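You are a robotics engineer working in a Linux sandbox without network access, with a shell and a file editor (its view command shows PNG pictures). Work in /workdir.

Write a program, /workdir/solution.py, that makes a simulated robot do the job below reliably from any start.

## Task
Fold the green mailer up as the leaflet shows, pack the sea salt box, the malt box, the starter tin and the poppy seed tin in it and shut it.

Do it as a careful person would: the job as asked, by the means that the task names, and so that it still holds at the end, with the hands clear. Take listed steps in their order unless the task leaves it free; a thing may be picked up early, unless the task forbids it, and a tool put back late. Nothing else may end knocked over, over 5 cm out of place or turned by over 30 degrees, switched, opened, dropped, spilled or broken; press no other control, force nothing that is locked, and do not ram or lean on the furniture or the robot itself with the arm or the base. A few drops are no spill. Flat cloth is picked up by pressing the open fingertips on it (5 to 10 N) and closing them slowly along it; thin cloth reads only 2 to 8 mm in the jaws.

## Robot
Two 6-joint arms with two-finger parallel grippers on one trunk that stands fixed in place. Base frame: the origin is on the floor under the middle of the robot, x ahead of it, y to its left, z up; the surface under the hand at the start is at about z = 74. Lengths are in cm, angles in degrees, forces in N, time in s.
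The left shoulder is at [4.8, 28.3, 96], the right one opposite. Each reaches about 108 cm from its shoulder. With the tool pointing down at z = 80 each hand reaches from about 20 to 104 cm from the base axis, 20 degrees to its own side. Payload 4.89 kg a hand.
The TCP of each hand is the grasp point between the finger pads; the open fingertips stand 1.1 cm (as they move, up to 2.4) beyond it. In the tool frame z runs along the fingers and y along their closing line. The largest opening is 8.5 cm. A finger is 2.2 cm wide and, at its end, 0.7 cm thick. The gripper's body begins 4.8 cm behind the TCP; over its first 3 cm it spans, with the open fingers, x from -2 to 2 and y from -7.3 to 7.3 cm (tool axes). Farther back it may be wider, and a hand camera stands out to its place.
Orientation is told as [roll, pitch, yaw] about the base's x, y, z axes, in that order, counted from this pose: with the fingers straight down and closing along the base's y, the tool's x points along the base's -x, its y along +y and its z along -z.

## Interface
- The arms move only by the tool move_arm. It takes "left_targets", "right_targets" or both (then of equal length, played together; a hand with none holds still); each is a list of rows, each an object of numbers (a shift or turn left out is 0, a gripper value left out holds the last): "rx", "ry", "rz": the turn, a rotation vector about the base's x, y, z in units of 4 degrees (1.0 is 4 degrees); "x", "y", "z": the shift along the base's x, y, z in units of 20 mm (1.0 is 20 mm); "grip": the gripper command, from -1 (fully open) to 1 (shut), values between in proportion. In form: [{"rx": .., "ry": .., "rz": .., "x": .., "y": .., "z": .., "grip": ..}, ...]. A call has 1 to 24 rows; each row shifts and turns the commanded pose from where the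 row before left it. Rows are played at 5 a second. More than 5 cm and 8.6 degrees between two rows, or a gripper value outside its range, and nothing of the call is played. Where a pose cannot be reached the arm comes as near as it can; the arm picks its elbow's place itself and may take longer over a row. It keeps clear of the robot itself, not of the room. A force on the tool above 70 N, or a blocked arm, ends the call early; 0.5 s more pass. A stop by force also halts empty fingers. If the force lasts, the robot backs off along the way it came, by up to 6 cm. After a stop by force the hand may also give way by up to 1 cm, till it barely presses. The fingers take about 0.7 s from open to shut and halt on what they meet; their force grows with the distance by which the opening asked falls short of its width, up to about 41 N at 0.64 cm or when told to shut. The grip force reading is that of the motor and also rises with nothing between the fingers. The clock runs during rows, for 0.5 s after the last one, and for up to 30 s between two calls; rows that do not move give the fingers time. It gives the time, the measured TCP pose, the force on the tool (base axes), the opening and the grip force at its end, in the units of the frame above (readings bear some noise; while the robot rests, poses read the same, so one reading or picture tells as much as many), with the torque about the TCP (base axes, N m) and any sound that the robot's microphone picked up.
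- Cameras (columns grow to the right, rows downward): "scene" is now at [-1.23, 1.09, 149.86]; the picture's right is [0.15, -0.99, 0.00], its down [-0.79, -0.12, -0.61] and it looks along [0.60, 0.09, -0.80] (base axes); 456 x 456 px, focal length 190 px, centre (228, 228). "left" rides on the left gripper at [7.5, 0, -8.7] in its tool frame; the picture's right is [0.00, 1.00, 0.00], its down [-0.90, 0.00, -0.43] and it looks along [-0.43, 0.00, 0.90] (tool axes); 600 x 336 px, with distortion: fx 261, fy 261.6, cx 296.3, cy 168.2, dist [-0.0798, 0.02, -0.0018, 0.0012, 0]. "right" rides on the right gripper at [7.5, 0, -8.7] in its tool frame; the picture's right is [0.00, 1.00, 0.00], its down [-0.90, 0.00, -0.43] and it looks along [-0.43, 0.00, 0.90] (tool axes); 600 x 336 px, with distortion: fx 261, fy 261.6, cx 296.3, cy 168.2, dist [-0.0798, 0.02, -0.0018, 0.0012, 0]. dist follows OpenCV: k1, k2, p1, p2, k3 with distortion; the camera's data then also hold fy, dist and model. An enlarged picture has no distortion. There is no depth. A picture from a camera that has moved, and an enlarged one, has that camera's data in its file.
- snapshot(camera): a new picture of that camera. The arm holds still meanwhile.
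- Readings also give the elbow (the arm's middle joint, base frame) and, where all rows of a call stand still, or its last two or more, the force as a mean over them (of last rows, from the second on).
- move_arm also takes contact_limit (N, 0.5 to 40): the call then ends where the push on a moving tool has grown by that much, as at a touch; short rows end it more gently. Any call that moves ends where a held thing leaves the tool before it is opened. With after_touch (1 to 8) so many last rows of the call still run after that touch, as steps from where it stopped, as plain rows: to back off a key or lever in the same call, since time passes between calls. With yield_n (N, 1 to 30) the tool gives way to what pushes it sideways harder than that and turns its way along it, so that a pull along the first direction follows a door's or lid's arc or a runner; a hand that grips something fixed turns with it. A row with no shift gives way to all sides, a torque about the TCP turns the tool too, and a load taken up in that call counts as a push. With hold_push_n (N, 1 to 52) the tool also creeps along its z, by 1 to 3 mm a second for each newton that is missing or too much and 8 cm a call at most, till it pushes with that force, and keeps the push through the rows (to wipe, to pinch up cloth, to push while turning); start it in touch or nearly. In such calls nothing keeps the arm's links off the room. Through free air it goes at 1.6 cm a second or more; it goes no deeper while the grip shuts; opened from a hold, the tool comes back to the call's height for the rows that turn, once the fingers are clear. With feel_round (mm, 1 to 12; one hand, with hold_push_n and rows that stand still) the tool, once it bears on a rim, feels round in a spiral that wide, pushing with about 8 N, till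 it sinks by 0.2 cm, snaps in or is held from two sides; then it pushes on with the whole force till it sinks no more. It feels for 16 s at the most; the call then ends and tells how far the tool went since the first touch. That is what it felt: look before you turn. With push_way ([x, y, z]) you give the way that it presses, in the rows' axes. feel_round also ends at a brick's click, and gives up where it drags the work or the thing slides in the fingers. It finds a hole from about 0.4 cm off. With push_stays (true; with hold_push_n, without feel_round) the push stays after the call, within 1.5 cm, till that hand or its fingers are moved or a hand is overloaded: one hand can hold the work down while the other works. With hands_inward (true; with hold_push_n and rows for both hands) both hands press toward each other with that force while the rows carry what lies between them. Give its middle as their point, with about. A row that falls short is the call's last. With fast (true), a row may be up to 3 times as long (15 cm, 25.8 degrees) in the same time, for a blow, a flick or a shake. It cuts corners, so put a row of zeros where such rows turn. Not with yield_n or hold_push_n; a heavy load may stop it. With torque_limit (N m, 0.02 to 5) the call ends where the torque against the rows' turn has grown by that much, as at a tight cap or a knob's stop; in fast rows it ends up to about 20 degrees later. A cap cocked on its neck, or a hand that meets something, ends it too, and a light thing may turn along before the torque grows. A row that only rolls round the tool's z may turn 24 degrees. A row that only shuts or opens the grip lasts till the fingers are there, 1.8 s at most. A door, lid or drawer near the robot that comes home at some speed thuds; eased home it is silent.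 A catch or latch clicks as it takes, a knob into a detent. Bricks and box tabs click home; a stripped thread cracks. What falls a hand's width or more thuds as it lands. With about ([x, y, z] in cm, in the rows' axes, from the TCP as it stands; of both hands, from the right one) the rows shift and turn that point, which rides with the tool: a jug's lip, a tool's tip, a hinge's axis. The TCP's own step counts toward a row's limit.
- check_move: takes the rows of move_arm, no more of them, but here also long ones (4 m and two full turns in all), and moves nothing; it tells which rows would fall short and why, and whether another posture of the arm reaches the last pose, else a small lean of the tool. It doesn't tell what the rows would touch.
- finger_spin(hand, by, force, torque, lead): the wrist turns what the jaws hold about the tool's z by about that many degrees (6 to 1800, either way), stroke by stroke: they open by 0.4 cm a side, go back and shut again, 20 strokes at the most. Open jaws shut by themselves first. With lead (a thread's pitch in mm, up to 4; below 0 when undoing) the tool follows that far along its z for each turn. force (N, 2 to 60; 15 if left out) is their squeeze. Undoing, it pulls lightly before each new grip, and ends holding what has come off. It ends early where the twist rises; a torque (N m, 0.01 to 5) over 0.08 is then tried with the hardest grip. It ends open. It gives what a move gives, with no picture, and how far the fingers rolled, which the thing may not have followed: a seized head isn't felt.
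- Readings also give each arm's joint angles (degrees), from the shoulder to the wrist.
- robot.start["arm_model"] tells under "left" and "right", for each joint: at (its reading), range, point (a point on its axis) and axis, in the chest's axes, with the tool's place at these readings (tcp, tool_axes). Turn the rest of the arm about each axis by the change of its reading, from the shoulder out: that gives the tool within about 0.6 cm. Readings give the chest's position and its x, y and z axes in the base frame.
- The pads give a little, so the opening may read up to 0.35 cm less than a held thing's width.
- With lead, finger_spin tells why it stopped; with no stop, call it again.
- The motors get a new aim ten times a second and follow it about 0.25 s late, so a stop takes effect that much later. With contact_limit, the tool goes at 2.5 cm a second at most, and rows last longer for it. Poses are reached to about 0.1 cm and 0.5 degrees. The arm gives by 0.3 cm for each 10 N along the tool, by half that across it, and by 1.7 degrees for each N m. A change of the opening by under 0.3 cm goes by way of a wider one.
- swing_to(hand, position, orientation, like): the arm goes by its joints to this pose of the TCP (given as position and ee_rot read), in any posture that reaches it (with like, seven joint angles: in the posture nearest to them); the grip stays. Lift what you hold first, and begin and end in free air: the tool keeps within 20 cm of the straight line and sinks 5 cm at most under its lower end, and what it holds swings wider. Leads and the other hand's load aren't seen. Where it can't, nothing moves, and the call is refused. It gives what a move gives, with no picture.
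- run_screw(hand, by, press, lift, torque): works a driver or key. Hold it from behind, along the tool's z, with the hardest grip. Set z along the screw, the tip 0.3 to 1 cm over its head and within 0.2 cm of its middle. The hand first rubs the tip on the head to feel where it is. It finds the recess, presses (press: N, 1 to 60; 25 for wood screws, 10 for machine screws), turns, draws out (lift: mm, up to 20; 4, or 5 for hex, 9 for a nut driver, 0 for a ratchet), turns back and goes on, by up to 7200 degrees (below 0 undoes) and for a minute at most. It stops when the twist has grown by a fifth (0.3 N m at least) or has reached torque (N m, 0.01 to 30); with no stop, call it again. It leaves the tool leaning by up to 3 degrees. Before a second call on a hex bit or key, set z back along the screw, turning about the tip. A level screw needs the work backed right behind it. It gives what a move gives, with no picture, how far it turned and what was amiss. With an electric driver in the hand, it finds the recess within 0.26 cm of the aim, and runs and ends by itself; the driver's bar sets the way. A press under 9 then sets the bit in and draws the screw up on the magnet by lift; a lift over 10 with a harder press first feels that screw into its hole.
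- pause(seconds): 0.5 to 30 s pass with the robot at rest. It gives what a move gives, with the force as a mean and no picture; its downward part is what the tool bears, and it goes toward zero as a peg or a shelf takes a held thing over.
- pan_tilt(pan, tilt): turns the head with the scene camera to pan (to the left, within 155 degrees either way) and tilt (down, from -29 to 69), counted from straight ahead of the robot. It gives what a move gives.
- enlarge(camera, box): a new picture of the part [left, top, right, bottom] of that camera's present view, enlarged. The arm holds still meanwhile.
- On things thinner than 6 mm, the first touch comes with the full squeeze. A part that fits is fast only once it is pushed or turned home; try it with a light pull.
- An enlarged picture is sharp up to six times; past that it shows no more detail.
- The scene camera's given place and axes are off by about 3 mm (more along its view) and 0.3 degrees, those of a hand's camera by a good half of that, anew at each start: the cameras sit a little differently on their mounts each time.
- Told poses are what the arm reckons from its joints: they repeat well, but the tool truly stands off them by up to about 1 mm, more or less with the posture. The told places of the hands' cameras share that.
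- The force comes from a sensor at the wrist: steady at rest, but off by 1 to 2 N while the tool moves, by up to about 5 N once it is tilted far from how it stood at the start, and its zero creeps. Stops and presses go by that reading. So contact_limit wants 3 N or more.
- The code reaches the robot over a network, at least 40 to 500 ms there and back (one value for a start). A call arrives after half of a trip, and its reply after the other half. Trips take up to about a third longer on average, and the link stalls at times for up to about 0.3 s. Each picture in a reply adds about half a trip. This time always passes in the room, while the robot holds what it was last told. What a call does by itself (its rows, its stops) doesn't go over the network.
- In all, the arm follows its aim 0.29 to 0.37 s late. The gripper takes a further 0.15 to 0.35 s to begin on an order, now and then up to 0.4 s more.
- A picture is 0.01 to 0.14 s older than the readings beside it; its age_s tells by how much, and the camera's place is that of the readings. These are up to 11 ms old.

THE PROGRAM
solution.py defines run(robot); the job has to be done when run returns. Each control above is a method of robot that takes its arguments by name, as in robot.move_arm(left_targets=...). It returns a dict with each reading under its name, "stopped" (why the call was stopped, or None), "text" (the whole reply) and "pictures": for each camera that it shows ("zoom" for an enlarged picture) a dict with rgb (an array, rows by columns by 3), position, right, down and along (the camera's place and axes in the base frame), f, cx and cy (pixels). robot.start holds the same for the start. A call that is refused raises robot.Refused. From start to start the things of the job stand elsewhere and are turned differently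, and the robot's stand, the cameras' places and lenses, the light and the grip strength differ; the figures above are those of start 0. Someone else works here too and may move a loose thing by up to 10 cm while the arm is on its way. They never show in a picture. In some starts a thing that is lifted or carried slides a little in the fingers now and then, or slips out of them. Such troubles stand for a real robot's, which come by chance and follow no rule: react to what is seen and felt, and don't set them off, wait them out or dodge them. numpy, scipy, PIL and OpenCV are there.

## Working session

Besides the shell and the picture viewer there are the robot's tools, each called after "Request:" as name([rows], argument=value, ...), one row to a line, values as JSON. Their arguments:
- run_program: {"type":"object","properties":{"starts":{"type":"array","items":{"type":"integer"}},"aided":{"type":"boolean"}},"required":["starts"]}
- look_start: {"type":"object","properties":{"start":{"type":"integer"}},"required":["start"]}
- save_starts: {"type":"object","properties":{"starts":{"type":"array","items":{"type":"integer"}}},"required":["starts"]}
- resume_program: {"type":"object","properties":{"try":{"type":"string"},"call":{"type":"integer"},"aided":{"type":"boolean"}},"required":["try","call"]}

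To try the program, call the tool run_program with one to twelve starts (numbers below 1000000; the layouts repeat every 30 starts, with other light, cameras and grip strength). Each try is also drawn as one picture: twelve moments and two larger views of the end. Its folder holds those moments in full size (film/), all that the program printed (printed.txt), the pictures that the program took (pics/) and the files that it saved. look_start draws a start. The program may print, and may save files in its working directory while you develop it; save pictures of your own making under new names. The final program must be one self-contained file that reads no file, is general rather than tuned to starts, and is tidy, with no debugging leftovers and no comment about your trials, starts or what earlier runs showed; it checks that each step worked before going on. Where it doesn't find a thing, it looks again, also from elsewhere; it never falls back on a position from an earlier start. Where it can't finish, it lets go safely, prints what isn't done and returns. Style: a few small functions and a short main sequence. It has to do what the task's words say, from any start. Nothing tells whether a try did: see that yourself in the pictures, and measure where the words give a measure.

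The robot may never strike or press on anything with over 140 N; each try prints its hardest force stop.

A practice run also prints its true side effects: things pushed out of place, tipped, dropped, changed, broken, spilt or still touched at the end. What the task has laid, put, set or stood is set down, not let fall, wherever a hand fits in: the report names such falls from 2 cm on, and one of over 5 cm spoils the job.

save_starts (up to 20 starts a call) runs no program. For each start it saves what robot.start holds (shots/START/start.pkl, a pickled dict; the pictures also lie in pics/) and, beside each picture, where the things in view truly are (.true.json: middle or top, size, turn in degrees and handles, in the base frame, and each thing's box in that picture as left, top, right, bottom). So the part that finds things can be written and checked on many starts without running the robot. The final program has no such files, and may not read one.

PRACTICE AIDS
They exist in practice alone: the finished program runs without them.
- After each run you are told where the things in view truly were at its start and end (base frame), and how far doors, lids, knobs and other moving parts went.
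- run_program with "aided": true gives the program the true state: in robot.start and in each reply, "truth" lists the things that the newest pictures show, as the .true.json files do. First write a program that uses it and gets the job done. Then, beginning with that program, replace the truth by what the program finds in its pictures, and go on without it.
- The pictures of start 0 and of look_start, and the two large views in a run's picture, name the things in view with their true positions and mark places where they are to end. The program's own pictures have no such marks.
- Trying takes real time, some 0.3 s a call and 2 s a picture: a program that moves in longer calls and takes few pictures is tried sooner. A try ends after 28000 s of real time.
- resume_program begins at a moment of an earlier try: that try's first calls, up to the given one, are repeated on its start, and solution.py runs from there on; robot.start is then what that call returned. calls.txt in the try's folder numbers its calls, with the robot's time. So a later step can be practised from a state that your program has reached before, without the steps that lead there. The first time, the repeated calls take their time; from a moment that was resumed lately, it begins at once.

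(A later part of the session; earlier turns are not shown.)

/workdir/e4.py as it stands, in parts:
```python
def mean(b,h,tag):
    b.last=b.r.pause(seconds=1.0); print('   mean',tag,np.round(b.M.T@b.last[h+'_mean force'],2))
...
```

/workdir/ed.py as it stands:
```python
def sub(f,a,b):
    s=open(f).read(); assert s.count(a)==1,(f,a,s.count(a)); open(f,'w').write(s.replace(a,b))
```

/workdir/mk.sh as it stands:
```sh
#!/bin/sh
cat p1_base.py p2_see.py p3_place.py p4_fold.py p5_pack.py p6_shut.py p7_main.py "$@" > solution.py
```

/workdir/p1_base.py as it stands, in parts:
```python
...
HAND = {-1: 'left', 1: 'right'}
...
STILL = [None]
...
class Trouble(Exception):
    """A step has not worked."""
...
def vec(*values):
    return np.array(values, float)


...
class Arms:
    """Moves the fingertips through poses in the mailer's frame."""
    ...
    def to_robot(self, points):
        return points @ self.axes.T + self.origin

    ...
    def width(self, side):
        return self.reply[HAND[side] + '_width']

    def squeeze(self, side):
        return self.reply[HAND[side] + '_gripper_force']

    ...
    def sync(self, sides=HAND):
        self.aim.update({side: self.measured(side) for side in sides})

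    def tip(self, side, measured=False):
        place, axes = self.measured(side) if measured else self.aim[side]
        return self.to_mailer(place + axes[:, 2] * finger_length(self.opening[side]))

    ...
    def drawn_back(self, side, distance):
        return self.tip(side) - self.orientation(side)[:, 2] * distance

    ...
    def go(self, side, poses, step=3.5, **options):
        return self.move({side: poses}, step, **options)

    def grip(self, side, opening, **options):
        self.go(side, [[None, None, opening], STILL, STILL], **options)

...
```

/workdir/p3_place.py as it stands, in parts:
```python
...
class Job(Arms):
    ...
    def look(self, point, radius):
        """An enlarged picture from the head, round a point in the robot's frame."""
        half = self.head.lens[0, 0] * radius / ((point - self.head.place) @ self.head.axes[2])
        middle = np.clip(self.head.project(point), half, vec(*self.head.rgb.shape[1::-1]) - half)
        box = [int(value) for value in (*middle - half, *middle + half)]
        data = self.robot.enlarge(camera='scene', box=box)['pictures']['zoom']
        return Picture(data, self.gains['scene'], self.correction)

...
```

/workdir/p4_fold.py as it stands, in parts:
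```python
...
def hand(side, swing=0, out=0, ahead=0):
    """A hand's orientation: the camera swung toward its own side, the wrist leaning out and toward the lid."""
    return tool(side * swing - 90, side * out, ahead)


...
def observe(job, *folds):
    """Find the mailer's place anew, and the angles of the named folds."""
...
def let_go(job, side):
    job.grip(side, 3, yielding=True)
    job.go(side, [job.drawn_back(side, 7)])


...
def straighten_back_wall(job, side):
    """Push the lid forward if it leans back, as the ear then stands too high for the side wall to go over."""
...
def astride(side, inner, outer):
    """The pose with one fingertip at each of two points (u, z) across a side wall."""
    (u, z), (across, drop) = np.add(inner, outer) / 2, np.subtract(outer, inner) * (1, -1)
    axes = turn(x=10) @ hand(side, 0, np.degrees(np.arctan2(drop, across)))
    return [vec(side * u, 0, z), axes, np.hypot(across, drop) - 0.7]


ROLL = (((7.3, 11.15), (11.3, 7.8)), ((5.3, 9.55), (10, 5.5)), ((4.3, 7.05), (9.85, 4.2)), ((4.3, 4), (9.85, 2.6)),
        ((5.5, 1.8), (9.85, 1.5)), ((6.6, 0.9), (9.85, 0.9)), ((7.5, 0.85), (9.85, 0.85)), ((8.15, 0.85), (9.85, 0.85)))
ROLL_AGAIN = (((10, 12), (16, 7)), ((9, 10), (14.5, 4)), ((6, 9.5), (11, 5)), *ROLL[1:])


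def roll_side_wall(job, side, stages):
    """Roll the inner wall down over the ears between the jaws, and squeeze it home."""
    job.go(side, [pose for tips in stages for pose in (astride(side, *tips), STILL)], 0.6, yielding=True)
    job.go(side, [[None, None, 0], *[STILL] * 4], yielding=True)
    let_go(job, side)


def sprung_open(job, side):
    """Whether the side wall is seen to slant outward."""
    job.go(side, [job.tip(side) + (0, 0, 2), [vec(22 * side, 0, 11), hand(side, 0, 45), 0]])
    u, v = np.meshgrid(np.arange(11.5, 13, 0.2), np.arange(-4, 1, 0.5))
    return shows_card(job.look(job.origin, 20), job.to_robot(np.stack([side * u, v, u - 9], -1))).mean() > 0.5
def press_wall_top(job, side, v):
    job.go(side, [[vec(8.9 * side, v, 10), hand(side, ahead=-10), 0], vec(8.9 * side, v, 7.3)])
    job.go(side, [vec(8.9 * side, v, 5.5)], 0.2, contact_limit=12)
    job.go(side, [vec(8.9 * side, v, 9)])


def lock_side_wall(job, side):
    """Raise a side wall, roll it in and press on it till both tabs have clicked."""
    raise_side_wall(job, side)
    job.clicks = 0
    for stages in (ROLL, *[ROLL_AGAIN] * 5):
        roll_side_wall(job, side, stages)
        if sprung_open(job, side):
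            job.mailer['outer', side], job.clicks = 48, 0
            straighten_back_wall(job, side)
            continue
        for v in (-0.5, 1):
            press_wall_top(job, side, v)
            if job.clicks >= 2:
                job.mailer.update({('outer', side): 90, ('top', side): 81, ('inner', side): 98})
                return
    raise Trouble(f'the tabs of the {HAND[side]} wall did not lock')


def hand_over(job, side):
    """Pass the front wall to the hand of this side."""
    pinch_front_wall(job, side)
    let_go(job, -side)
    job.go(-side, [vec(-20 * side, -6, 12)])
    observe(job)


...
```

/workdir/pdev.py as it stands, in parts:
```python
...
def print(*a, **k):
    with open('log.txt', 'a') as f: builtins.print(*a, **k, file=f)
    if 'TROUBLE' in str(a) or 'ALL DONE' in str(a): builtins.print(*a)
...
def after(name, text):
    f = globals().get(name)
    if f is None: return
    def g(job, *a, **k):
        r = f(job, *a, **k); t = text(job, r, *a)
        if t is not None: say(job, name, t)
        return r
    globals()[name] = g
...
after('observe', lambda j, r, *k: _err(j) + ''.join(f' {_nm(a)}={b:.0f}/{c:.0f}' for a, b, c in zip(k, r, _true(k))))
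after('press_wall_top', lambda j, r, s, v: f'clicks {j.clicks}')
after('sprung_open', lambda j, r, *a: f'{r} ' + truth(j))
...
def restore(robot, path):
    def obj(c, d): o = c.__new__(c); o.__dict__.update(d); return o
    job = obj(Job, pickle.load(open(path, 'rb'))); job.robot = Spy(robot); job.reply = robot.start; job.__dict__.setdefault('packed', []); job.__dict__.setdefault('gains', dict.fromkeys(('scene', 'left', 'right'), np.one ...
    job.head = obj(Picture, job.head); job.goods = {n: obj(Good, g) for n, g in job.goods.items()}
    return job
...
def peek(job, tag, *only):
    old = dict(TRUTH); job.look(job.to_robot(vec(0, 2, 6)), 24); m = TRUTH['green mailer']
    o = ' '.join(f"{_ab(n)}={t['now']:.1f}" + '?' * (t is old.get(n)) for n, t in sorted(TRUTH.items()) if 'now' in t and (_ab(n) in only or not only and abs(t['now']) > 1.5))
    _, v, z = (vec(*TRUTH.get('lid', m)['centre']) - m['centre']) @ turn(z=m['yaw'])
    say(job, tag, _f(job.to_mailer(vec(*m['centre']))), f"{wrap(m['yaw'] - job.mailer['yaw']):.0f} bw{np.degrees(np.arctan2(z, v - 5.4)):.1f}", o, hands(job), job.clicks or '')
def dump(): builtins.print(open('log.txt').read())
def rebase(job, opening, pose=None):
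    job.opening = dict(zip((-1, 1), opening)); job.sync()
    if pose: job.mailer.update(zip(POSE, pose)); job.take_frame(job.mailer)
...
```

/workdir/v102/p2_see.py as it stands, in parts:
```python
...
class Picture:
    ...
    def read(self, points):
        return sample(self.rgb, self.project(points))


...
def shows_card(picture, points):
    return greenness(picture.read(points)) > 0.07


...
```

```bash
cd /workdir && python3 - <<'EOF'
from ed import sub
sub('p4_fold.py', '''ROLL_AGAIN = (((10, 12), (16, 7)), ((9, 10), (14.5, 4)), ((6, 9.5), (11, 5)), *ROLL[1:])


def roll_side_wall(job, side, stages):
    """Roll the inner wall down over the ears between the jaws, and squeeze it home."""
    job.go(side, [pose for tips in stages for pose in (astride(side, *tips), STILL)], 0.6, yielding=True)
    job.go(side, [[None, None, 0], *[STILL] * 4], yielding=True)
    let_go(job, side)


def sprung_open(job, side):
    """Whether the side wall is seen to slant outward."""
    job.go(side, [job.tip(side) + (0, 0, 2), [vec(22 * side, 0, 11), hand(side, 0, 45), 0]])
''', '''ROLL_FROM_OPEN = (((10, 12), (16, 7)), ((9, 10), (14.5, 4)), ((6, 9.5), (11, 5)), *ROLL[1:])
SQUEEZE_ONLY = (((7, 8), (10.8, 8)), ((7, 0.85), (10.8, 0.85)), *ROLL[-2:])


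def roll_side_wall(job, side, stages):
    """Roll the inner wall down over the ears between the jaws, and ease its tabs into their slots."""
    for part in (stages[:-3], stages[-3:]):
        job.go(side, [pose for tips in part for pose in (astride(side, *tips), STILL)], 0.6, yielding=True)
        if job.width(side) > job.opening[side] + 1:  # the wall's edge has caught on the inner finger
            job.sync([side])
            job.opening[side] = min(job.width(side), 8.5)
            job.go(side, [astride(side, (2.3, 2), (11, 2)), STILL, STILL], 1, yielding=True)
            return
    for _ in range(2):
        job.go(side, [[None, None, 0], *[STILL] * 4], yielding=True)
        job.grip(side, 1.3, yielding=True)
    job.grip(side, 3, yielding=True)


def sprung_open(job, side):
    """Take the hand off the side wall, and tell whether the wall is seen to slant outward."""
    job.go(side, [job.drawn_back(side, 12)], 2.5)
    job.go(side, [[vec(22 * side, 0, 11), hand(side, 0, 45), 0]])
''')
sub('p4_fold.py', '''    job.clicks = 0
    for stages in (ROLL, *[ROLL_AGAIN] * 5):
        roll_side_wall(job, side, stages)
        if sprung_open(job, side):
            job.mailer['outer', side], job.clicks = 48, 0
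            straighten_back_wall(job, side)
            continue
        for v in (-0.5, 1):
            press_wall_top(job, side, v)
            if job.clicks >= 2:
                job.mailer.update({('outer', side): 90, ('top', side): 81, ('inner', side): 98})
                return
''', '''    job.clicks, stages = 0, ROLL
    for _ in range(8):
        roll_side_wall(job, side, stages)
        if sprung_open(job, side):
            job.mailer['outer', side], job.clicks, stages = 48, 0, ROLL_FROM_OPEN
            straighten_back_wall(job, side)
            continue
        for v in (-0.5, 1):
            press_wall_top(job, side, v)
            if job.clicks >= 2:
                job.mailer.update({('outer', side): 90, ('top', side): 81, ('inner', side): 98})
                return
        stages = SQUEEZE_ONLY
''')
EOF
cat > main.py <<'EOF'
def run(robot):
    job = restore(robot, '/workdir/runs/113_start474/job_hand1.pkl')
    rebase(job, (1.0, 0), (77.6, -1.4, -89.5))
    side = -1
    job.clicks = 0
    job.mailer['outer', side] = 90
    job.mailer['back'] = 90
    global raise_side_wall
    raise_side_wall = lambda *a: None
    old = roll_side_wall
    n = [0]
    def r(job, side, stages):
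        n[0] += 1
        if n[0] == 1:
            job.sync([side]); job.opening[side] = job.width(side)
            job.go(side, [astride(side, (2.3, 2), (11, 2)), STILL, STILL], 1, yielding=True)
        else: old(job, side, stages)
        peek(job, 'rolled', 'LOW', 'LWT', 'LIW', 'LBE', 'LFE', 'BW')
    globals()['roll_side_wall'] = r
    try:
        lock_side_wall(job, -1)
    except Trouble as t: print('TROUBLE', t)
    peek(job, 'end')
    dump()
EOF
./mk.sh pdev.py main.py
```

```text
(no output)
```

Request:
resume_program(try="113_start474", call=251, aided=true)

```text
start 474: the program ran to its end; ended at 552 s after 4 calls; force stops 0; side effects: kit box front is still touched; picture: runs/117_start474/film.png
truly, at the start (base frame, cm): green mailer middle [87.2, 2.8, 74.1], turned 71.0 degrees; sea salt box middle [87.1, 32.6, 74.9], turned 88.0 degrees; green mailer inside top [86.8, 2.9, 74.3], turned 71.0 degrees; malt box middle [74.9, -23.4, 74.9], turned -82.0 degrees; starter tin middle [70.0, 31.5, 74.9], turned 13.0 degrees; poppy seed tin middle [88.7, -35.2, 74.9], turned 128.0 degrees; green mailer left inner wall middle [80.8, -15.2, 74.1], turned to 0.0 degrees (shut 90.0, open 0.0); green mailer left back ear middle [75.5, -5.1, 74.1], turned to 0.0 degrees (shut 90.0, open 0.0); green mailer left lid wing middle [67.9, -1.4, 74.1], turned to 0.0 degrees (shut 90.0, open 0.0); green mailer left wall top middle [81.9, -12.1, 74.1], turned to 0.0 degrees (shut 90.0, open 0.0); green mailer left outer wall middle [83.0, -8.9, 74.1], turned to -0.0 degrees (shut 90.0, open 0.0); green mailer tuck flap middle [63.9, 11.0, 74.1], turned to -0.0 degrees (shut 90.0, open 0.0); green mailer left front ear middle [91.2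, -10.7, 74.1], turned to -0.0 degrees (shut 90.0, open 0.0); green mailer lid middle [71.4, 8.4, 74.1], turned to -0.0 degrees (shut 90.0, open 0.0); green mailer back wall middle [79.2, 5.6, 74.1], turned to -0.0 degrees (shut 90.0, open 0.0); green mailer right lid wing middle [74.8, 18.3, 74.1], turned to 0.0 degrees (shut 90.0, open 0.0)
truly, at the end (base frame, cm): green mailer middle [77.6, -1.4, 74.2], turned -89.0 degrees; sea salt box middle [87.1, 32.6, 74.9], turned 88.0 degrees; green mailer inside top [78.0, -1.3, 74.3], turned -89.0 degrees; malt box middle [70.6, -30.4, 74.9], turned -1.0 degrees; starter tin middle [70.0, 31.5, 74.9], turned 13.0 degrees; poppy seed tin middle [88.7, -35.2, 74.9], turned 128.0 degrees; green mailer right front ear middle [74.7, -10.4, 77.2], turned to 89.5 degrees (shut 90.0, open 0.0); green mailer front wall middle [72.1, -1.5, 77.2], turned to 88.1 degrees (shut 90.0, open 0.0); green mailer right wall top middle [77.8, -10.4, 80.3], turned to 81.8 degrees (shut 90.0, open 0.0); green mailer right inner wall middle [77.8, -10.0, 77.4], turned to 97.5 degrees (shut 90.0, open 0.0); green mailer right outer wall middle [77.8, -10.7, 77.2], turned to 89.6 degrees (shut 90.0, open 0.0); green mailer left inner wall middle [77.4, 9.1, 81.0], turned to 62.5 degrees (shut 90.0, open 0.0); green mailer left lid wing middle [82.8, 9.2, 85.5], turned to 1.1 degrees (shut 90.0, open 0.0); green mailer right back ear middle [80.8, -10.3, 77.1], turned to 89.5 degrees (shut 90.0, open 0.0); green mailer left wall top middle [77.4, 11.8, 79.3], turned to 39.5 degrees (shut 90.0, open 0.0); green mailer lid middle [83.0, -1.3, 85.5], turned to 0.9 degrees (shut 90.0, open 0.0)
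truly, parts that move: green mailer left inner wall turns from 90 (shut) to 0 (open) degrees: 0 at the start, 0 to 114.9 on the way, 62.5 at the end; green mailer left back ear turns from 90 (shut) to 0 (open) degrees: 0 at the start, 0 to 0 on the way, 0 at the end; green mailer left lid wing turns from 90 (shut) to 0 (open) degrees: 0 at the start, 0 to 1.1 on the way, 1.1 at the end; green mailer left wall top turns from 90 (shut) to 0 (open) degrees: 0 at the start, 0 to 69.6 on the way, 39.5 at the end; green mailer left outer wall turns from 90 (shut) to 0 (open) degrees: -0 at the start, -0 to 89.8 on the way, 75.1 at the end; green mailer tuck flap turns from 90 (shut) to 0 (open) degrees: -0 at the start, -0 to -0 on the way, -0 at the end; green mailer left front ear turns from 90 (shut) to 0 (open) degrees: -0 at the start, -0 to 89.5 on the way, 88.1 at the end; green mailer lid turns from 90 (shut) to 0 (open) degrees: -0 at the start, -0 to 0.9 on the way, 0.9 at the end
TROUBLE a hand did not get to its place
549s #2 rolled [0.0 0.0 0.2] 0 bw180.0 BW=89.8 LFE=88.1 LIW=62.5 LOW=75.1 LWT=55.8 l[-7.6 0.0 1.3] F[-2 -2 7] w8.2 r[5.1 -5.5 3.5] F[2 -1 1] w0.3 
TROUBLE a hand did not get to its place
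551s #4 end [-0.1 0.0 0.2] 0 bw90.0 BW=89.8? FW=88.1 LFE=88.1? LIW=62.5 LOW=75.1? LWT=39.6 RBE=89.5 RFE=89.5 RIW=97.5 ROW=89.6 RWT=81.8 l[-7.5 -2.0 12.8] F[-0 -1 0] w8.1 r[5.1 -5.5 3.5] F[-0 -0 1] w0.3
```

```bash
cd /workdir && python3 - <<'EOF'
from ed import sub
sub('p4_fold.py', '''        job.go(side, [pose for tips in part for pose in (astride(side, *tips), STILL)], 0.6, yielding=True)
        if job.width(side) > job.opening[side] + 1:  # the wall's edge has caught on the inner finger
            job.sync([side])
            job.opening[side] = min(job.width(side), 8.5)
            job.go(side, [astride(side, (2.3, 2), (11, 2)), STILL, STILL], 1, yielding=True)
            return
''', '''        job.go(side, [pose for tips in part for pose in (astride(side, *tips), STILL)] + [STILL], 0.6, yielding=True)
        if job.width(side) > job.opening[side] + 1.2:  # the wall's edge has caught on the inner finger
            job.go(side, [astride(side, (2.3, 2), (11, 2)), STILL, STILL], 1, yielding=True)
            return
''')
sub('main.py', '''1, yielding=True)
        else''', '''1, yielding=True); job.sync()
        else''')
EOF
./mk.sh pdev.py main.py
```

```text
(no output)
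```

Request:
resume_program(try="113_start474", call=251, aided=true)

```text
start 474: the program ran to its end; ended at 756 s after 98 calls; force stops 0; side effects: kit box front is still touched; picture: runs/118_start474/film.png
truly, at the start (base frame, cm): green mailer middle [87.2, 2.8, 74.1], turned 71.0 degrees; sea salt box middle [87.1, 32.6, 74.9], turned 88.0 degrees; green mailer inside top [86.8, 2.9, 74.3], turned 71.0 degrees; malt box middle [74.9, -23.4, 74.9], turned -82.0 degrees; starter tin middle [70.0, 31.5, 74.9], turned 13.0 degrees; poppy seed tin middle [88.7, -35.2, 74.9], turned 128.0 degrees; green mailer left inner wall middle [80.8, -15.2, 74.1], turned to 0.0 degrees (shut 90.0, open 0.0); green mailer left back ear middle [75.5, -5.1, 74.1], turned to 0.0 degrees (shut 90.0, open 0.0); green mailer left lid wing middle [67.9, -1.4, 74.1], turned to 0.0 degrees (shut 90.0, open 0.0); green mailer left wall top middle [81.9, -12.1, 74.1], turned to 0.0 degrees (shut 90.0, open 0.0); green mailer left outer wall middle [83.0, -8.9, 74.1], turned to -0.0 degrees (shut 90.0, open 0.0); green mailer tuck flap middle [63.9, 11.0, 74.1], turned to -0.0 degrees (shut 90.0, open 0.0); green mailer left front ear middle [91.2, -10.7, 74.1], turned to -0.0 degrees (shut 90.0, open 0.0); green mailer lid middle [71.4, 8.4, 74.1], turned to -0.0 degrees (shut 90.0, open 0.0); green mailer back wall middle [79.2, 5.6, 74.1], turned to -0.0 degrees (shut 90.0, open 0.0); green mailer right lid wing middle [74.8, 18.3, 74.1], turned to 0.0 degrees (shut 90.0, open 0.0)
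truly, at the end (base frame, cm): green mailer middle [77.6, -1.3, 74.3], turned -89.0 degrees; sea salt box middle [87.1, 32.6, 74.9], turned 88.0 degrees; green mailer inside top [78.0, -1.3, 74.4], turned -89.0 degrees; malt box middle [70.6, -30.4, 74.9], turned -1.0 degrees; starter tin middle [70.0, 31.5, 74.9], turned 13.0 degrees; poppy seed tin middle [88.7, -35.2, 74.9], turned 128.0 degrees; green mailer right front ear middle [74.7, -10.4, 77.2], turned to 89.5 degrees (shut 90.0, open 0.0); green mailer front wall middle [72.1, -1.5, 77.3], turned to 87.7 degrees (shut 90.0, open 0.0); green mailer right wall top middle [77.8, -10.4, 80.3], turned to 81.9 degrees (shut 90.0, open 0.0); green mailer right inner wall middle [77.8, -10.0, 77.4], turned to 97.4 degrees (shut 90.0, open 0.0); green mailer right outer wall middle [77.8, -10.7, 77.2], turned to 89.6 degrees (shut 90.0, open 0.0); green mailer right back ear middle [80.8, -10.3, 77.1], turned to 89.5 degrees (shut 90.0, open 0.0); green mailer left wall top middle [77.4, 11.7, 79.5], turned to 39.6 degrees (shut 90.0, open 0.0); green mailer back wall middle [83.0, -1.3, 77.3], turned to 90.2 degrees (shut 90.0, open 0.0); green mailer right lid wing middle [83.1, -11.8, 85.5], turned to 0.8 degrees (shut 90.0, open 0.0); green mailer lid middle [83.0, -1.4, 85.6], turned to 0.4 degrees (shut 90.0, open 0.0)
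truly, parts that move: green mailer left inner wall turns from 90 (shut) to 0 (open) degrees: 0 at the start, 0 to 114.9 on the way, 67.3 at the end; green mailer left back ear turns from 90 (shut) to 0 (open) degrees: 0 at the start, 0 to 0 on the way, 0 at the end; green mailer left lid wing turns from 90 (shut) to 0 (open) degrees: 0 at the start, 0 to 1.1 on the way, 0.9 at the end; green mailer left wall top turns from 90 (shut) to 0 (open) degrees: 0 at the start, 0 to 70.5 on the way, 39.6 at the end; green mailer left outer wall turns from 90 (shut) to 0 (open) degrees: -0 at the start, -0 to 90.2 on the way, 89 at the end; green mailer tuck flap turns from 90 (shut) to 0 (open) degrees: -0 at the start, -0 to 0.9 on the way, 0.9 at the end; green mailer left front ear turns from 90 (shut) to 0 (open) degrees: -0 at the start, -0 to 110.1 on the way, 88 at the end; green mailer lid turns from 90 (shut) to 0 (open) degrees: -0 at the start, -0 to 0.9 on the way, 0.4 at the end
0 0.6] F[1 -1 1] w3.0 r[5.0 -5.6 3.5] F[-1 -1 1] w0.3 
583s #18 sprung_open True err [0.12 0.11] 0.2 | BW=90 FW=88 LFE=88 LIW=67 LOW=89 LWT=40 RBE=90 RFE=90 RIW=98 ROW=90 RWT=82
583s #19 observe [77.8 -1.5 -89.4] e[0.2 0.2]-0 back=90/90
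608s #28 rolled [-0.1 -0.2 0.2] 0 bw90.0 BW=89.7? LFE=89.5 LIW=108.6 LOW=89.9 LWT=70.4 l[-9.0 -0.0 0.6] F[0 -1 1] w3.0 r[5.0 -5.6 3.5] F[-1 -0 1] w0.3 
613s #31 sprung_open False err [0.17 0.16] -0.4 | BW=90 FW=88 LFE=90 LIW=109 LOW=90 LWT=70 RBE=90 RFE=90 RIW=98 ROW=90 RWT=82
618s #34 press_wall_top clicks 0
623s #37 press_wall_top clicks 0
631s #41 rolled [0.1 -0.2 0.2] 0 bw90.0 BW=90.2 LFE=110.1 LIW=66.8 LOW=62.6 LWT=51.1 l[-6.8 0.1 3.3] F[-6 -9 27] w7.5 r[5.2 -5.7 3.5] F[4 -1 -1] w0.3 
636s #44 sprung_open True err [0.17 0.06] -0.4 | BW=90 FW=88 LFE=110 LIW=67 LOW=63 LWT=40 RBE=90 RFE=90 RIW=97 ROW=90 RWT=82
636s #45 observe [77.8 -1.4 -88.9] e[0.1 0.2]0 back=91/90
661s #54 rolled [-0.0 -0.2 0.2] -0 bw90.0 BW=90.2? LFE=89.4 LIW=99.9 LOW=89.1 LWT=68.0 l[-9.0 0.0 0.7] F[1 -0 0] w3.1 r[5.0 -5.6 3.5] F[-1 -0 1] w0.3 
665s #57 sprung_open True err [0.12 0.05] 0.1 | BW=90 FW=88 LFE=88 LIW=67 LOW=89 LWT=40 RBE=90 RFE=90 RIW=97 ROW=90 RWT=82
665s #58 observe [77.8 -1.5 -89.3] e[0.2 0.2]-0 back=91/90
690s #67 rolled [-0.1 -0.1 0.2] 0 bw90.5 BW=90.2? LFE=89.4 LIW=99.9 LOW=89.1 LWT=67.9 l[-9.0 0.1 0.7] F[1 -0 -0] w3.0 r[5.0 -5.6 3.5] F[-0 -1 1] w0.3 
694s #70 sprung_open True err [0.18 0.19] -0.3 | BW=90 FW=88 LFE=88 LIW=67 LOW=89 LWT=40 RBE=90 RFE=90 RIW=97 ROW=90 RWT=82
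694s #71 observe [77.8 -1.5 -89.4] e[0.2 0.2]-0 back=91/90
720s #80 rolled [-0.1 -0.2 0.2] 0 bw90.0 BW=90.2? LFE=89.4 LIW=99.9 LOW=89.0 LWT=67.4 l[-9.0 0.0 0.7] F[1 -1 0] w3.1 r[5.0 -5.6 3.5] F[-1 -0 1] w0.3 
724s #83 sprung_open True err [0.17 0.19] -0.4 | BW=90 FW=88 LFE=88 LIW=67 LOW=89 LWT=40 RBE=90 RFE=90 RIW=97 ROW=90 RWT=82
724s #84 observe [77.8 -1.5 -89.5] e[0.2 0.2]-0 back=91/90
750s #93 rolled [-0.1 -0.2 0.2] 0 bw90.0 BW=90.2? LFE=89.4 LIW=99.9 LOW=89.0 LWT=67.4 l[-9.0 0.0 0.8] F[0 -1 1] w3.1 r[5.0 -5.6 3.5] F[-0 -1 1] w0.3 
754s #96 sprung_open True err [0.18 0.19] -0.5 | BW=90 FW=88 LFE=88 LIW=67 LOW=89 LWT=40 RBE=90 RFE=90 RIW=97 ROW=90 RWT=82
754s #97 observe [77.8 -1.5 -89.6] e[0.2 0.2]-1 back=90/90
TROUBLE the tabs of the left wall did not lock
754s #98 end [-0.2 -0.2 0.3] 1 bw90.0 BW=90.2 FW=87.7 LFE=88.0? LIW=67.3? LOW=89.0? LWT=39.6 RBE=89.5 RFE=89.5 RIW=97.4 ROW=89.6 RWT=81.9 l[-22.0 -0.0 10.9] F[2 0 -1] w0.0 r[5.0 -5.6 3.5] F[0 -1 2] w0.3
```

```bash
cd /workdir && tail -2 runs/118_start474/calls.txt && cat > main.py <<'EOF'
def run(robot):
    job = restore(robot, '/workdir/runs/113_start474/job_hand1.pkl')
    rebase(job, (0, 0), (77.7, -1.4, -89.3))
    side = -1
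    job.clicks = 0
    job.mailer['outer', side] = 48
    job.mailer['back'] = 90
    observe(job)
    K = ('LOW', 'LWT', 'LIW')
    job.go(side, [pose for tips in ROLL_FROM_OPEN[:-4] for pose in (astride(side, *tips), STILL)], 0.6, yielding=True)
    for tips in (((5.5, 2.6), (9.85, 2.3)), ((6.6, 2.3), (9.85, 2.3)), ((7.6, 2.3), (9.85, 2.3)), ((8.15, 2), (9.85, 2)), ((8.3, 1.4), (9.8, 1.4)), ((8.3, 0.85), (9.8, 0.85))):
        job.go(side, [astride(side, *tips), STILL], 0.3, yielding=True)
        peek(job, str(tips), *K)
    job.grip(side, 3, yielding=True)
    peek(job, 'opened', *K)
    dump()
EOF
./mk.sh pdev.py main.py
```

```text
348 755.0 s enlarge
349 755.5 s enlarge
```

Request:
resume_program(try="118_start474", call=349, aided=true)

```text
start 474: the program ran to its end; ended at 784 s after 18 calls; force stops 0; side effects: kit box front is still touched; picture: runs/119_start474/film.png
truly, at the start (base frame, cm): green mailer middle [87.2, 2.8, 74.1], turned 71.0 degrees; sea salt box middle [87.1, 32.6, 74.9], turned 88.0 degrees; green mailer inside top [86.8, 2.9, 74.3], turned 71.0 degrees; malt box middle [74.9, -23.4, 74.9], turned -82.0 degrees; starter tin middle [70.0, 31.5, 74.9], turned 13.0 degrees; poppy seed tin middle [88.7, -35.2, 74.9], turned 128.0 degrees; green mailer left inner wall middle [80.8, -15.2, 74.1], turned to 0.0 degrees (shut 90.0, open 0.0); green mailer left back ear middle [75.5, -5.1, 74.1], turned to 0.0 degrees (shut 90.0, open 0.0); green mailer left lid wing middle [67.9, -1.4, 74.1], turned to 0.0 degrees (shut 90.0, open 0.0); green mailer left wall top middle [81.9, -12.1, 74.1], turned to 0.0 degrees (shut 90.0, open 0.0); green mailer left outer wall middle [83.0, -8.9, 74.1], turned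 to -0.0 degrees (shut 90.0, open 0.0); green mailer tuck flap middle [63.9, 11.0, 74.1], turned to -0.0 degrees (shut 90.0, open 0.0); green mailer left front ear middle [91.2, -10.7, 74.1], turned to -0.0 degrees (shut 90.0, open 0.0); green mailer lid middle [71.4, 8.4, 74.1], turned to -0.0 degrees (shut 90.0, open 0.0); green mailer back wall middle [79.2, 5.6, 74.1], turned to -0.0 degrees (shut 90.0, open 0.0); green mailer right lid wing middle [74.8, 18.3, 74.1], turned to 0.0 degrees (shut 90.0, open 0.0)
truly, at the end (base frame, cm): green mailer middle [77.6, -1.5, 74.2], turned -89.0 degrees; sea salt box middle [87.1, 32.6, 74.9], turned 88.0 degrees; green mailer inside top [78.0, -1.5, 74.3], turned -89.0 degrees; malt box middle [70.6, -30.4, 74.9], turned -1.0 degrees; poppy seed tin middle [88.7, -35.2, 74.9], turned 128.0 degrees; green mailer left outer wall middle [77.5, 7.9, 77.2], turned to 89.8 degrees (shut 90.0, open 0.0); green mailer left inner wall middle [77.5, 7.2, 77.5], turned to 105.9 degrees (shut 90.0, open 0.0); green mailer left front ear middle [74.4, 7.5, 77.2], turned to 89.5 degrees (shut 90.0, open 0.0); green mailer left wall top middle [77.5, 7.5, 80.4], turned to 73.1 degrees (shut 90.0, open 0.0); green mailer right front ear middle [74.6, -10.5, 77.2], turned to 89.5 degrees (shut 90.0, open 0.0); green mailer front wall middle [72.1, -1.6, 77.2], turned to 87.7 degrees (shut 90.0, open 0.0); green mailer right wall top middle [77.8, -10.5, 80.3], turned to 81.9 degrees (shut 90.0, open 0.0); green mailer right inner wall middle [77.8, -10.1, 77.4], turned to 97.3 degrees (shut 90.0, open 0.0); green mailer right outer wall middle [77.8, -10.8, 77.2], turned to 89.6 degrees (shut 90.0, open 0.0); green mailer right back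 ear middle [80.8, -10.5, 77.1], turned to 89.5 degrees (shut 90.0, open 0.0); green mailer left lid wing middle [82.8, 9.0, 85.5], turned to 0.9 degrees (shut 90.0, open 0.0)
truly, parts that move: green mailer left inner wall turns from 90 (shut) to 0 (open) degrees: 0 at the start, 0 to 114.9 on the way, 105.9 at the end; green mailer left back ear turns from 90 (shut) to 0 (open) degrees: 0 at the start, 0 to 0 on the way, 0 at the end; green mailer left lid wing turns from 90 (shut) to 0 (open) degrees: 0 at the start, 0 to 1.1 on the way, 0.9 at the end; green mailer left wall top turns from 90 (shut) to 0 (open) degrees: 0 at the start, 0 to 73.4 on the way, 73.1 at the end; green mailer left outer wall turns from 90 (shut) to 0 (open) degrees: -0 at the start, -0 to 90.2 on the way, 89.8 at the end; green mailer tuck flap turns from 90 (shut) to 0 (open) degrees: -0 at the start, -0 to 0.9 on the way, 0.9 at the end; green mailer left front ear turns from 90 (shut) to 0 (open) degrees: -0 at the start, -0 to 110.1 on the way, 89.5 at the end; green mailer lid turns from 90 (shut) to 0 (open) degrees: -0 at the start, -0 to 0.9 on the way, 0.4 at the end
0s #1 observe [77.8 -1.5 -89.4] e[0.2 0.2]-0
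769s #5 ((5.5, 2.6), (9.85, 2.3)) [-0.1 -0.2 0.2] 0 bw90.0 LIW=87.0 LOW=90.1 LWT=58.3 l[-7.7 0.1 2.6] F[-1 -0 2] w3.7 r[5.1 -5.7 3.5] F[1 -3 1] w0.3 
771s #7 ((6.6, 2.3), (9.85, 2.3)) [-0.1 -0.2 0.2] 0 bw90.0 LIW=97.2 LOW=89.5 LWT=62.3 l[-8.3 0.0 2.3] F[-1 -0 0] w2.6 r[5.0 -5.6 3.5] F[1 -2 1] w0.3 
773s #9 ((7.6, 2.3), (9.85, 2.3)) [-0.1 -0.1 0.2] 0 bw90.5 LIW=104.5 LOW=89.4 LWT=66.1 l[-8.8 0.1 2.3] F[-1 -0 0] w1.6 r[5.0 -5.6 3.5] F[1 -1 1] w0.3 
   stop: stopped in row 3 (left hand): the held thing left the tool
776s #12 ((8.15, 2), (9.85, 2)) [0.0 -0.1 0.2] 0 bw90.5 LIW=109.7 LOW=90.0 LWT=70.2 l[-9.0 0.1 2.1] F[-1 -1 1] w0.9 r[5.1 -5.6 3.5] F[0 -1 0] w0.3 
778s #14 ((8.3, 1.4), (9.8, 1.4)) [0.0 -0.1 0.2] 0 bw90.5 LIW=107.8 LOW=89.9 LWT=72.3 l[-9.1 0.1 1.6] F[-1 -1 4] w0.9 r[5.1 -5.7 3.5] F[0 0 1] w0.3 
780s #16 ((8.3, 0.85), (9.8, 0.85)) [0.0 -0.1 0.2] 0 bw90.5 LIW=106.8 LOW=89.9 LWT=73.4 l[-9.0 0.0 1.1] F[-1 -1 5] w0.9 r[5.1 -5.7 3.5] F[-0 -0 1] w0.3 
783s #18 opened [0.0 -0.2 0.2] 0 bw90.0 LIW=105.9 LOW=89.8 LWT=73.1 l[-9.0 -0.0 0.9] F[0 -1 0] w3.0 r[5.1 -5.7 3.5] F[-1 -0 1] w0.3
```

```bash
cd /workdir && cat > main.py <<'EOF'
def run(robot):
    job = restore(robot, '/workdir/runs/113_start474/job_hand1.pkl')
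    rebase(job, (0, 0), (77.7, -1.4, -89.3))
    side = -1
    job.clicks = 0
    job.mailer['outer', side] = 48
    job.mailer['back'] = 90
    observe(job)
    K = ('LOW', 'LWT', 'LIW')
    job.go(side, [pose for tips in ROLL_FROM_OPEN[:-4] for pose in (astride(side, *tips), STILL)], 0.6, yielding=True)
    for tips in (((5.5, 2.6), (9.85, 2.4)), ((7.6, 2.6), (9.85, 2.6)), ((8.25, 2.3), (9.85, 2.3)), ((8.45, 1.9), (9.65, 1.9)), ((8.45, 1.4), (9.65, 1.4)), ((8.45, 0.85), (9.65, 0.85))):
        job.go(side, [astride(side, *tips), STILL], 0.3, yielding=True)
        peek(job, str(tips) + str(job.squeeze(side)), *K)
    job.grip(side, 3, yielding=True)
    peek(job, 'opened', *K)
    sprung_open(job, side)
    press_wall_top(job, side, -0.5)
    peek(job, 'pressed', *K)
    dump()
EOF
./mk.sh pdev.py main.py
```

```text
(no output)
```

Request:
resume_program(try="118_start474", call=349, aided=true)

```text
start 474: the program ran to its end; ended at 795 s after 25 calls; force stops 0; side effects: kit box front is still touched; picture: runs/120_start474/film.png
truly, at the start (base frame, cm): green mailer middle [87.2, 2.8, 74.1], turned 71.0 degrees; sea salt box middle [87.1, 32.6, 74.9], turned 88.0 degrees; green mailer inside top [86.8, 2.9, 74.3], turned 71.0 degrees; malt box middle [74.9, -23.4, 74.9], turned -82.0 degrees; starter tin middle [70.0, 31.5, 74.9], turned 13.0 degrees; poppy seed tin middle [88.7, -35.2, 74.9], turned 128.0 degrees; green mailer left inner wall middle [80.8, -15.2, 74.1], turned to 0.0 degrees (shut 90.0, open 0.0); green mailer left back ear middle [75.5, -5.1, 74.1], turned to 0.0 degrees (shut 90.0, open 0.0); green mailer left lid wing middle [67.9, -1.4, 74.1], turned to 0.0 degrees (shut 90.0, open 0.0); green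 mailer left wall top middle [81.9, -12.1, 74.1], turned to 0.0 degrees (shut 90.0, open 0.0); green mailer left outer wall middle [83.0, -8.9, 74.1], turned to -0.0 degrees (shut 90.0, open 0.0); green mailer tuck flap middle [63.9, 11.0, 74.1], turned to -0.0 degrees (shut 90.0, open 0.0); green mailer left front ear middle [91.2, -10.7, 74.1], turned to -0.0 degrees (shut 90.0, open 0.0); green mailer lid middle [71.4, 8.4, 74.1], turned to -0.0 degrees (shut 90.0, open 0.0); green mailer back wall middle [79.2, 5.6, 74.1], turned to -0.0 degrees (shut 90.0, open 0.0); green mailer right lid wing middle [74.8, 18.3, 74.1], turned to 0.0 degrees (shut 90.0, open 0.0)
truly, at the end (base frame, cm): green mailer middle [77.6, -1.3, 74.2], turned -89.0 degrees; sea salt box middle [87.1, 32.6, 74.9], turned 88.0 degrees; green mailer inside top [78.0, -1.3, 74.3], turned -89.0 degrees; malt box middle [70.6, -30.4, 74.9], turned -1.0 degrees; starter tin middle [70.0, 31.5, 74.9], turned 13.0 degrees; poppy seed tin middle [88.7, -35.2, 74.9], turned 128.0 degrees; green mailer left wall top middle [77.5, 7.7, 80.3], turned to 80.9 degrees (shut 90.0, open 0.0); green mailer right front ear middle [74.7, -10.4, 77.2], turned to 89.5 degrees (shut 90.0, open 0.0); green mailer front wall middle [72.1, -1.4, 77.2], turned to 87.4 degrees (shut 90.0, open 0.0); green mailer left lid wing middle [82.8, 9.2, 85.5], turned to 0.9 degrees (shut 90.0, open 0.0); green mailer right wall top middle [77.8, -10.3, 80.4], turned to 81.9 degrees (shut 90.0, open 0.0); green mailer right inner wall middle [77.8, -10.0, 77.4], turned to 97.3 degrees (shut 90.0, open 0.0); green mailer right outer wall middle [77.8, -10.7, 77.3], turned to 89.6 degrees (shut 90.0, open 0.0); green mailer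 left inner wall middle [77.5, 7.3, 77.4], turned to 98.3 degrees (shut 90.0, open 0.0); green mailer left outer wall middle [77.5, 8.0, 77.2], turned to 89.6 degrees (shut 90.0, open 0.0); green mailer left front ear middle [74.4, 7.6, 77.2], turned to 89.5 degrees (shut 90.0, open 0.0)
truly, parts that move: green mailer left inner wall turns from 90 (shut) to 0 (open) degrees: 0 at the start, 0 to 110.5 on the way, 98.3 at the end; green mailer left back ear turns from 90 (shut) to 0 (open) degrees: 0 at the start, 0 to 89.9 on the way, 89.5 at the end; green mailer left lid wing turns from 90 (shut) to 0 (open) degrees: 0 at the start, 0 to 0.9 on the way, 0.9 at the end; green mailer left wall top turns from 90 (shut) to 0 (open) degrees: 0 at the start, 0 to 80.9 on the way, 80.9 at the end; green mailer left outer wall turns from 90 (shut) to 0 (open) degrees: -0 at the start, -0 to 90.4 on the way, 89.6 at the end; green mailer tuck flap turns from 90 (shut) to 0 (open) degrees: -0 at the start, -0 to -0 on the way, -0 at the end; green mailer left front ear turns from 90 (shut) to 0 (open) degrees: -0 at the start, -0 to 89.9 on the way, 89.5 at the end; green mailer lid turns from 90 (shut) to 0 (open) degrees: -0 at the start, -0 to 0.4 on the way, 0.4 at the end
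0s #1 observe [77.8 -1.5 -89.4] e[0.2 0.2]-0
769s #5 ((5.5, 2.6), (9.85, 2.4))0.9 [-0.1 -0.1 0.2] 0 bw90.5 LIW=87.0 LOW=89.8 LWT=58.5 l[-7.7 0.1 2.6] F[-1 -1 2] w3.7 r[5.0 -5.7 3.5] F[1 -2 1] w0.3 
771s #7 ((7.6, 2.6), (9.85, 2.6))1.3 [-0.1 -0.1 0.2] 0 bw90.5 LIW=105.2 LOW=89.4 LWT=65.4 l[-8.8 0.1 2.6] F[-1 -0 0] w1.6 r[5.0 -5.7 3.5] F[1 -1 0] w0.3 
   stop: stopped in row 3 (left hand): the held thing left the tool
776s #10 ((8.25, 2.3), (9.85, 2.3))2.4 [-0.1 -0.2 0.2] 0 bw90.0 LIW=110.3 LOW=90.0 LWT=69.2 l[-9.1 0.1 2.3] F[-3 -0 -0] w0.9 r[5.0 -5.7 3.5] F[2 -1 1] w0.3 
777s #12 ((8.45, 1.9), (9.65, 1.9))9.5 [0.0 -0.1 0.2] 0 bw90.5 LIW=110.3 LOW=90.4 LWT=69.7 l[-9.1 0.0 2.2] F[-4 -2 7] w0.9 r[5.1 -5.6 3.5] F[3 -1 1] w0.3 
779s #14 ((8.45, 1.4), (9.65, 1.4))8.8 [0.0 -0.1 0.2] 0 bw90.5 LIW=109.6 LOW=90.4 LWT=70.5 l[-9.0 0.1 2.0] F[-5 -3 12] w0.9 r[5.1 -5.7 3.5] F[2 -1 0] w0.3 
781s #16 ((8.45, 0.85), (9.65, 0.85))9.5 [0.0 -0.1 0.2] 0 bw90.5 LIW=106.7 LOW=90.3 LWT=73.4 l[-9.0 0.1 1.4] F[-5 -1 12] w0.9 r[5.1 -5.7 3.5] F[3 -1 0] w0.3 
784s #18 opened [-0.2 -0.2 0.2] 0 bw90.0 LIW=105.8 LOW=89.8 LWT=73.2 l[-9.0 -0.0 0.8] F[0 -0 0] w3.0 r[5.0 -5.6 3.5] F[-0 -1 1] w0.3 
788s #21 sprung_open False err [0.18 0.18] -0.4 | BW=90 FW=87 LBE=90 LFE=90 LIW=106 LOW=90 LWT=73 RBE=90 RFE=90 RIW=97 ROW=90 RWT=82
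794s #24 press_wall_top clicks 2
794s #25 pressed [-0.2 -0.2 0.2] 0 bw89.5 LIW=98.3 LOW=89.6 LWT=80.9 l[-9.1 -0.6 8.9] F[-0 -1 -0] w0.0 r[5.0 -5.6 3.5] F[0 -1 1] w0.3 2
```

```bash
cd /workdir && python3 - <<'EOF'
import re
s = open('p4_fold.py').read()
a = s.index('def roll_side_wall'); b = s.index('def hand_over')
s = s[:a] + '''def roll_side_wall(job, side, stages):
    """Roll the inner wall down over the ears between the jaws, and stroke its tabs into their slots."""
    for part in (stages[:-3], stages[-3:]):
        job.go(side, [pose for tips in part for pose in (astride(side, *tips), STILL)] + [STILL], 0.6, yielding=True)
        if job.width(side) > job.opening[side] + 1.2:  # the wall's edge has caught on the inner finger
            job.go(side, [astride(side, (2.3, 2), (11, 2)), STILL, STILL], 1, yielding=True)
            break
    else:
        low = job.tip(side)
        job.go(side, [[None, None, 0], *[STILL] * 4], yielding=True)
        job.go(side, [[None, None, 1.3], *[STILL] * 4, job.drawn_back(side, 1.8), [None, None, 0.8], STILL], yielding=True)
        job.go(side, [low], 0.3, yielding=True)
        job.grip(side, 3, yielding=True)
    job.go(side, [job.drawn_back(side, 12)], 2.5)


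def sprung_open(job, side):
    """Whether the side wall is seen to slant outward."""
    job.go(side, [[vec(22 * side, 0, 11), hand(side, 0, 45), 0]])
    u, v = np.meshgrid(np.arange(11.5, 13, 0.2), np.arange(-4, 1, 0.5))
    return shows_card(job.look(job.origin, 20), job.to_robot(np.stack([side * u, v, u - 9], -1))).mean() > 0.5


def press_tabs_home(job, side):
    """Press on the top of a rolled wall, and tell whether both tabs have clicked."""
    for v in (-0.5, 1):
        if job.clicks < 2 and not sprung_open(job, side):
            job.go(side, [[vec(8.9 * side, v, 10), hand(side, ahead=-10), 0], vec(8.9 * side, v, 7.3)])
            job.go(side, [vec(8.9 * side, v, 5.5)], 0.2, contact_limit=12)
            job.go(side, [vec(8.9 * side, v, 13)])
    return job.clicks >= 2


def lock_side_wall(job, side):
    """Raise a side wall, roll it in and lock it."""
    raise_side_wall(job, side)
    job.clicks, stages = 0, ROLL
    for _ in range(8):
        roll_side_wall(job, side, stages)
        if press_tabs_home(job, side):
            job.mailer.update({('outer', side): 90, ('top', side): 81, ('inner', side): 98})
            return
        stages = SQUEEZE_ONLY
        if sprung_open(job, side):
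            job.mailer['outer', side], job.clicks, stages = 48, 0, ROLL_FROM_OPEN
            straighten_back_wall(job, side)
    raise Trouble(f'the tabs of the {HAND[side]} wall did not lock')


''' + s[b:]
open('p4_fold.py', 'w').write(s)
from ed import sub
sub('pdev.py', "after('press_wall_top', lambda j, r, s, v: f'clicks {j.clicks}')", "after('press_tabs_home', lambda j, r, s: f'clicks {j.clicks}')")
EOF
cat > main.py <<'EOF'
def run(robot):
    job = restore(robot, '/workdir/runs/113_start474/job_hand1.pkl')
    rebase(job, (0, 0), (77.7, -1.4, -89.3))
    side = -1
    job.clicks = 0
    job.mailer['outer', side] = 48
    job.mailer['back'] = 90
    observe(job)
    K = ('LOW', 'LWT', 'LIW')
    old = Arms.move
    def mv(self, *a, **k):
        r = old(self, *a, **k); peek(self, 'mv', *K); return r
    Arms.move = mv
    roll_side_wall(job, side, ROLL_FROM_OPEN)
    Arms.move = old
    press_tabs_home(job, side)
    peek(job, 'pressed', *K)
    dump()
EOF
./mk.sh pdev.py main.py
```

```text
(no output)
```

Request:
resume_program(try="118_start474", call=349, aided=true)

```text
start 474: the program ran to its end; ended at 795 s after 22 calls; force stops 0; side effects: kit box front is still touched; picture: runs/121_start474/film.png
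truly, at the start (base frame, cm): green mailer middle [87.2, 2.8, 74.1], turned 71.0 degrees; sea salt box middle [87.1, 32.6, 74.9], turned 88.0 degrees; green mailer inside top [86.8, 2.9, 74.3], turned 71.0 degrees; malt box middle [74.9, -23.4, 74.9], turned -82.0 degrees; starter tin middle [70.0, 31.5, 74.9], turned 13.0 degrees; poppy seed tin middle [88.7, -35.2, 74.9], turned 128.0 degrees; green mailer left inner wall middle [80.8, -15.2, 74.1], turned to 0.0 degrees (shut 90.0, open 0.0); green mailer left back ear middle [75.5, -5.1, 74.1], turned to 0.0 degrees (shut 90.0, open 0.0); green mailer left lid wing middle [67.9, -1.4, 74.1], turned to 0.0 degrees (shut 90.0, open 0.0); green mailer left wall top middle [81.9, -12.1, 74.1], turned to 0.0 degrees (shut 90.0, open 0.0); green mailer left outer wall middle [83.0, -8.9, 74.1], turned to -0.0 degrees (shut 90.0, open 0.0); green mailer tuck flap middle [63.9, 11.0, 74.1], turned to -0.0 degrees (shut 90.0, open 0.0); green mailer left front ear middle [91.2, -10.7, 74.1], turned to -0.0 degrees (shut 90.0, open 0.0); green mailer lid middle [71.4, 8.4, 74.1], turned to -0.0 degrees (shut 90.0, open 0.0); green mailer back wall middle [79.2, 5.6, 74.1], turned to -0.0 degrees (shut 90.0, open 0.0); green mailer right lid wing middle [74.8, 18.3, 74.1], turned to 0.0 degrees (shut 90.0, open 0.0)
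truly, at the end (base frame, cm): green mailer middle [77.6, -1.4, 74.2], turned -89.0 degrees; sea salt box middle [87.1, 32.6, 74.9], turned 88.0 degrees; green mailer inside top [78.0, -1.4, 74.3], turned -89.0 degrees; malt box middle [70.6, -30.4, 74.9], turned -1.0 degrees; starter tin middle [70.0, 31.5, 74.9], turned 13.0 degrees; poppy seed tin middle [88.7, -35.2, 74.9], turned 128.0 degrees; green mailer right front ear middle [74.7, -10.4, 77.2], turned to 89.5 degrees (shut 90.0, open 0.0); green mailer front wall middle [72.1, -1.5, 77.2], turned to 87.6 degrees (shut 90.0, open 0.0); green mailer right wall top middle [77.8, -10.4, 80.3], turned to 81.9 degrees (shut 90.0, open 0.0); green mailer right inner wall middle [77.8, -10.0, 77.4], turned to 97.3 degrees (shut 90.0, open 0.0); green mailer left lid wing middle [82.8, 9.2, 85.5], turned to 0.9 degrees (shut 90.0, open 0.0); green mailer right outer wall middle [77.8, -10.7, 77.2], turned to 89.6 degrees (shut 90.0, open 0.0); green mailer left wall top middle [77.5, 7.7, 80.3], turned to 80.8 degrees (shut 90.0, open 0.0); green mailer right back ear middle [80.8, -10.3, 77.1], turned to 89.5 degrees (shut 90.0, open 0.0); green mailer lid middle [83.0, -1.3, 85.5], turned to 0.4 degrees (shut 90.0, open 0.0); green mailer tuck flap middle [82.9, -1.3, 93.4], turned to 0.8 degrees (shut 90.0, open 0.0)
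truly, parts that move: green mailer left inner wall turns from 90 (shut) to 0 (open) degrees: 0 at the start, 0 to 110.7 on the way, 98.4 at the end; green mailer left back ear turns from 90 (shut) to 0 (open) degrees: 0 at the start, 0 to 89.5 on the way, 89.5 at the end; green mailer left lid wing turns from 90 (shut) to 0 (open) degrees: 0 at the start, 0 to 0.9 on the way, 0.9 at the end; green mailer left wall top turns from 90 (shut) to 0 (open) degrees: 0 at the start, 0 to 80.8 on the way, 80.8 at the end; green mailer left outer wall turns from 90 (shut) to 0 (open) degrees: -0 at the start, -0 to 90 on the way, 89.6 at the end; green mailer tuck flap turns from 90 (shut) to 0 (open) degrees: -0 at the start, -0 to 0.8 on the way, 0.8 at the end; green mailer left front ear turns from 90 (shut) to 0 (open) degrees: -0 at the start, -0 to 89.5 on the way, 89.5 at the end; green mailer lid turns from 90 (shut) to 0 (open) degrees: -0 at the start, -0 to 0.4 on the way, 0.4 at the end
0s #1 observe [77.8 -1.5 -89.4] e[0.2 0.2]-0
768s #4 mv [-0.1 -0.1 0.2] 0 bw90.5 LIW=89.7 LOW=88.7 LWT=60.5 l[-7.7 0.1 1.8] F[-2 -0 2] w3.8 r[5.0 -5.6 3.5] F[1 -1 0] w0.3 
771s #6 mv [-0.1 -0.1 0.2] 0 bw90.5 LIW=109.1 LOW=89.9 LWT=69.3 l[-9.0 0.0 0.9] F[-1 -1 1] w1.1 r[5.0 -5.7 3.5] F[2 -1 1] w0.3 
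774s #8 mv [0.0 -0.1 0.2] 0 bw90.5 LIW=110.5 LOW=90.0 LWT=69.5 l[-9.1 0.0 0.9] F[-3 -1 2] w0.9 r[5.0 -5.6 3.5] F[2 -1 1] w0.3 
778s #10 mv [-0.2 -0.2 0.4] 0 bw90.0 LIW=110.7 LOW=90.0 LWT=68.8 l[-9.1 -0.2 2.6] F[-2 1 0] w1.0 r[5.1 -5.6 3.6] F[2 -2 4] w0.3 
780s #12 mv [0.0 -0.1 0.2] 0 bw90.5 LIW=106.4 LOW=89.9 LWT=73.5 l[-9.1 0.0 1.0] F[-3 -1 3] w0.9 r[5.0 -5.6 3.5] F[3 -1 1] w0.3 
783s #14 mv [-0.1 -0.2 0.2] 0 bw90.0 LIW=105.8 LOW=89.8 LWT=73.2 l[-9.0 0.0 0.9] F[0 -0 0] w3.0 r[5.0 -5.7 3.5] F[-0 -1 1] w0.3 
786s #16 mv [-0.1 -0.2 0.2] 0 bw90.0 LIW=105.8 LOW=89.8? LWT=73.2 l[-9.0 -2.0 12.7] F[0 -1 0] w3.0 r[5.0 -5.7 3.5] F[-0 -1 0] w0.3 
788s #18 sprung_open False err [0.08 0.18] -0.4 | BW=90 FW=88 LBE=90 LFE=90 LIW=106 LOW=90 LWT=73 RBE=90 RFE=90 RIW=97 ROW=90 RWT=82
794s #21 press_tabs_home clicks 2
794s #22 pressed [-0.1 -0.2 0.2] 0 bw90.0 LIW=98.4? LOW=89.6? LWT=80.8 l[-8.9 -0.4 12.9] F[-0 -0 -1] w0.0 r[5.0 -5.6 3.5] F[-0 -1 1] w0.3 2
```

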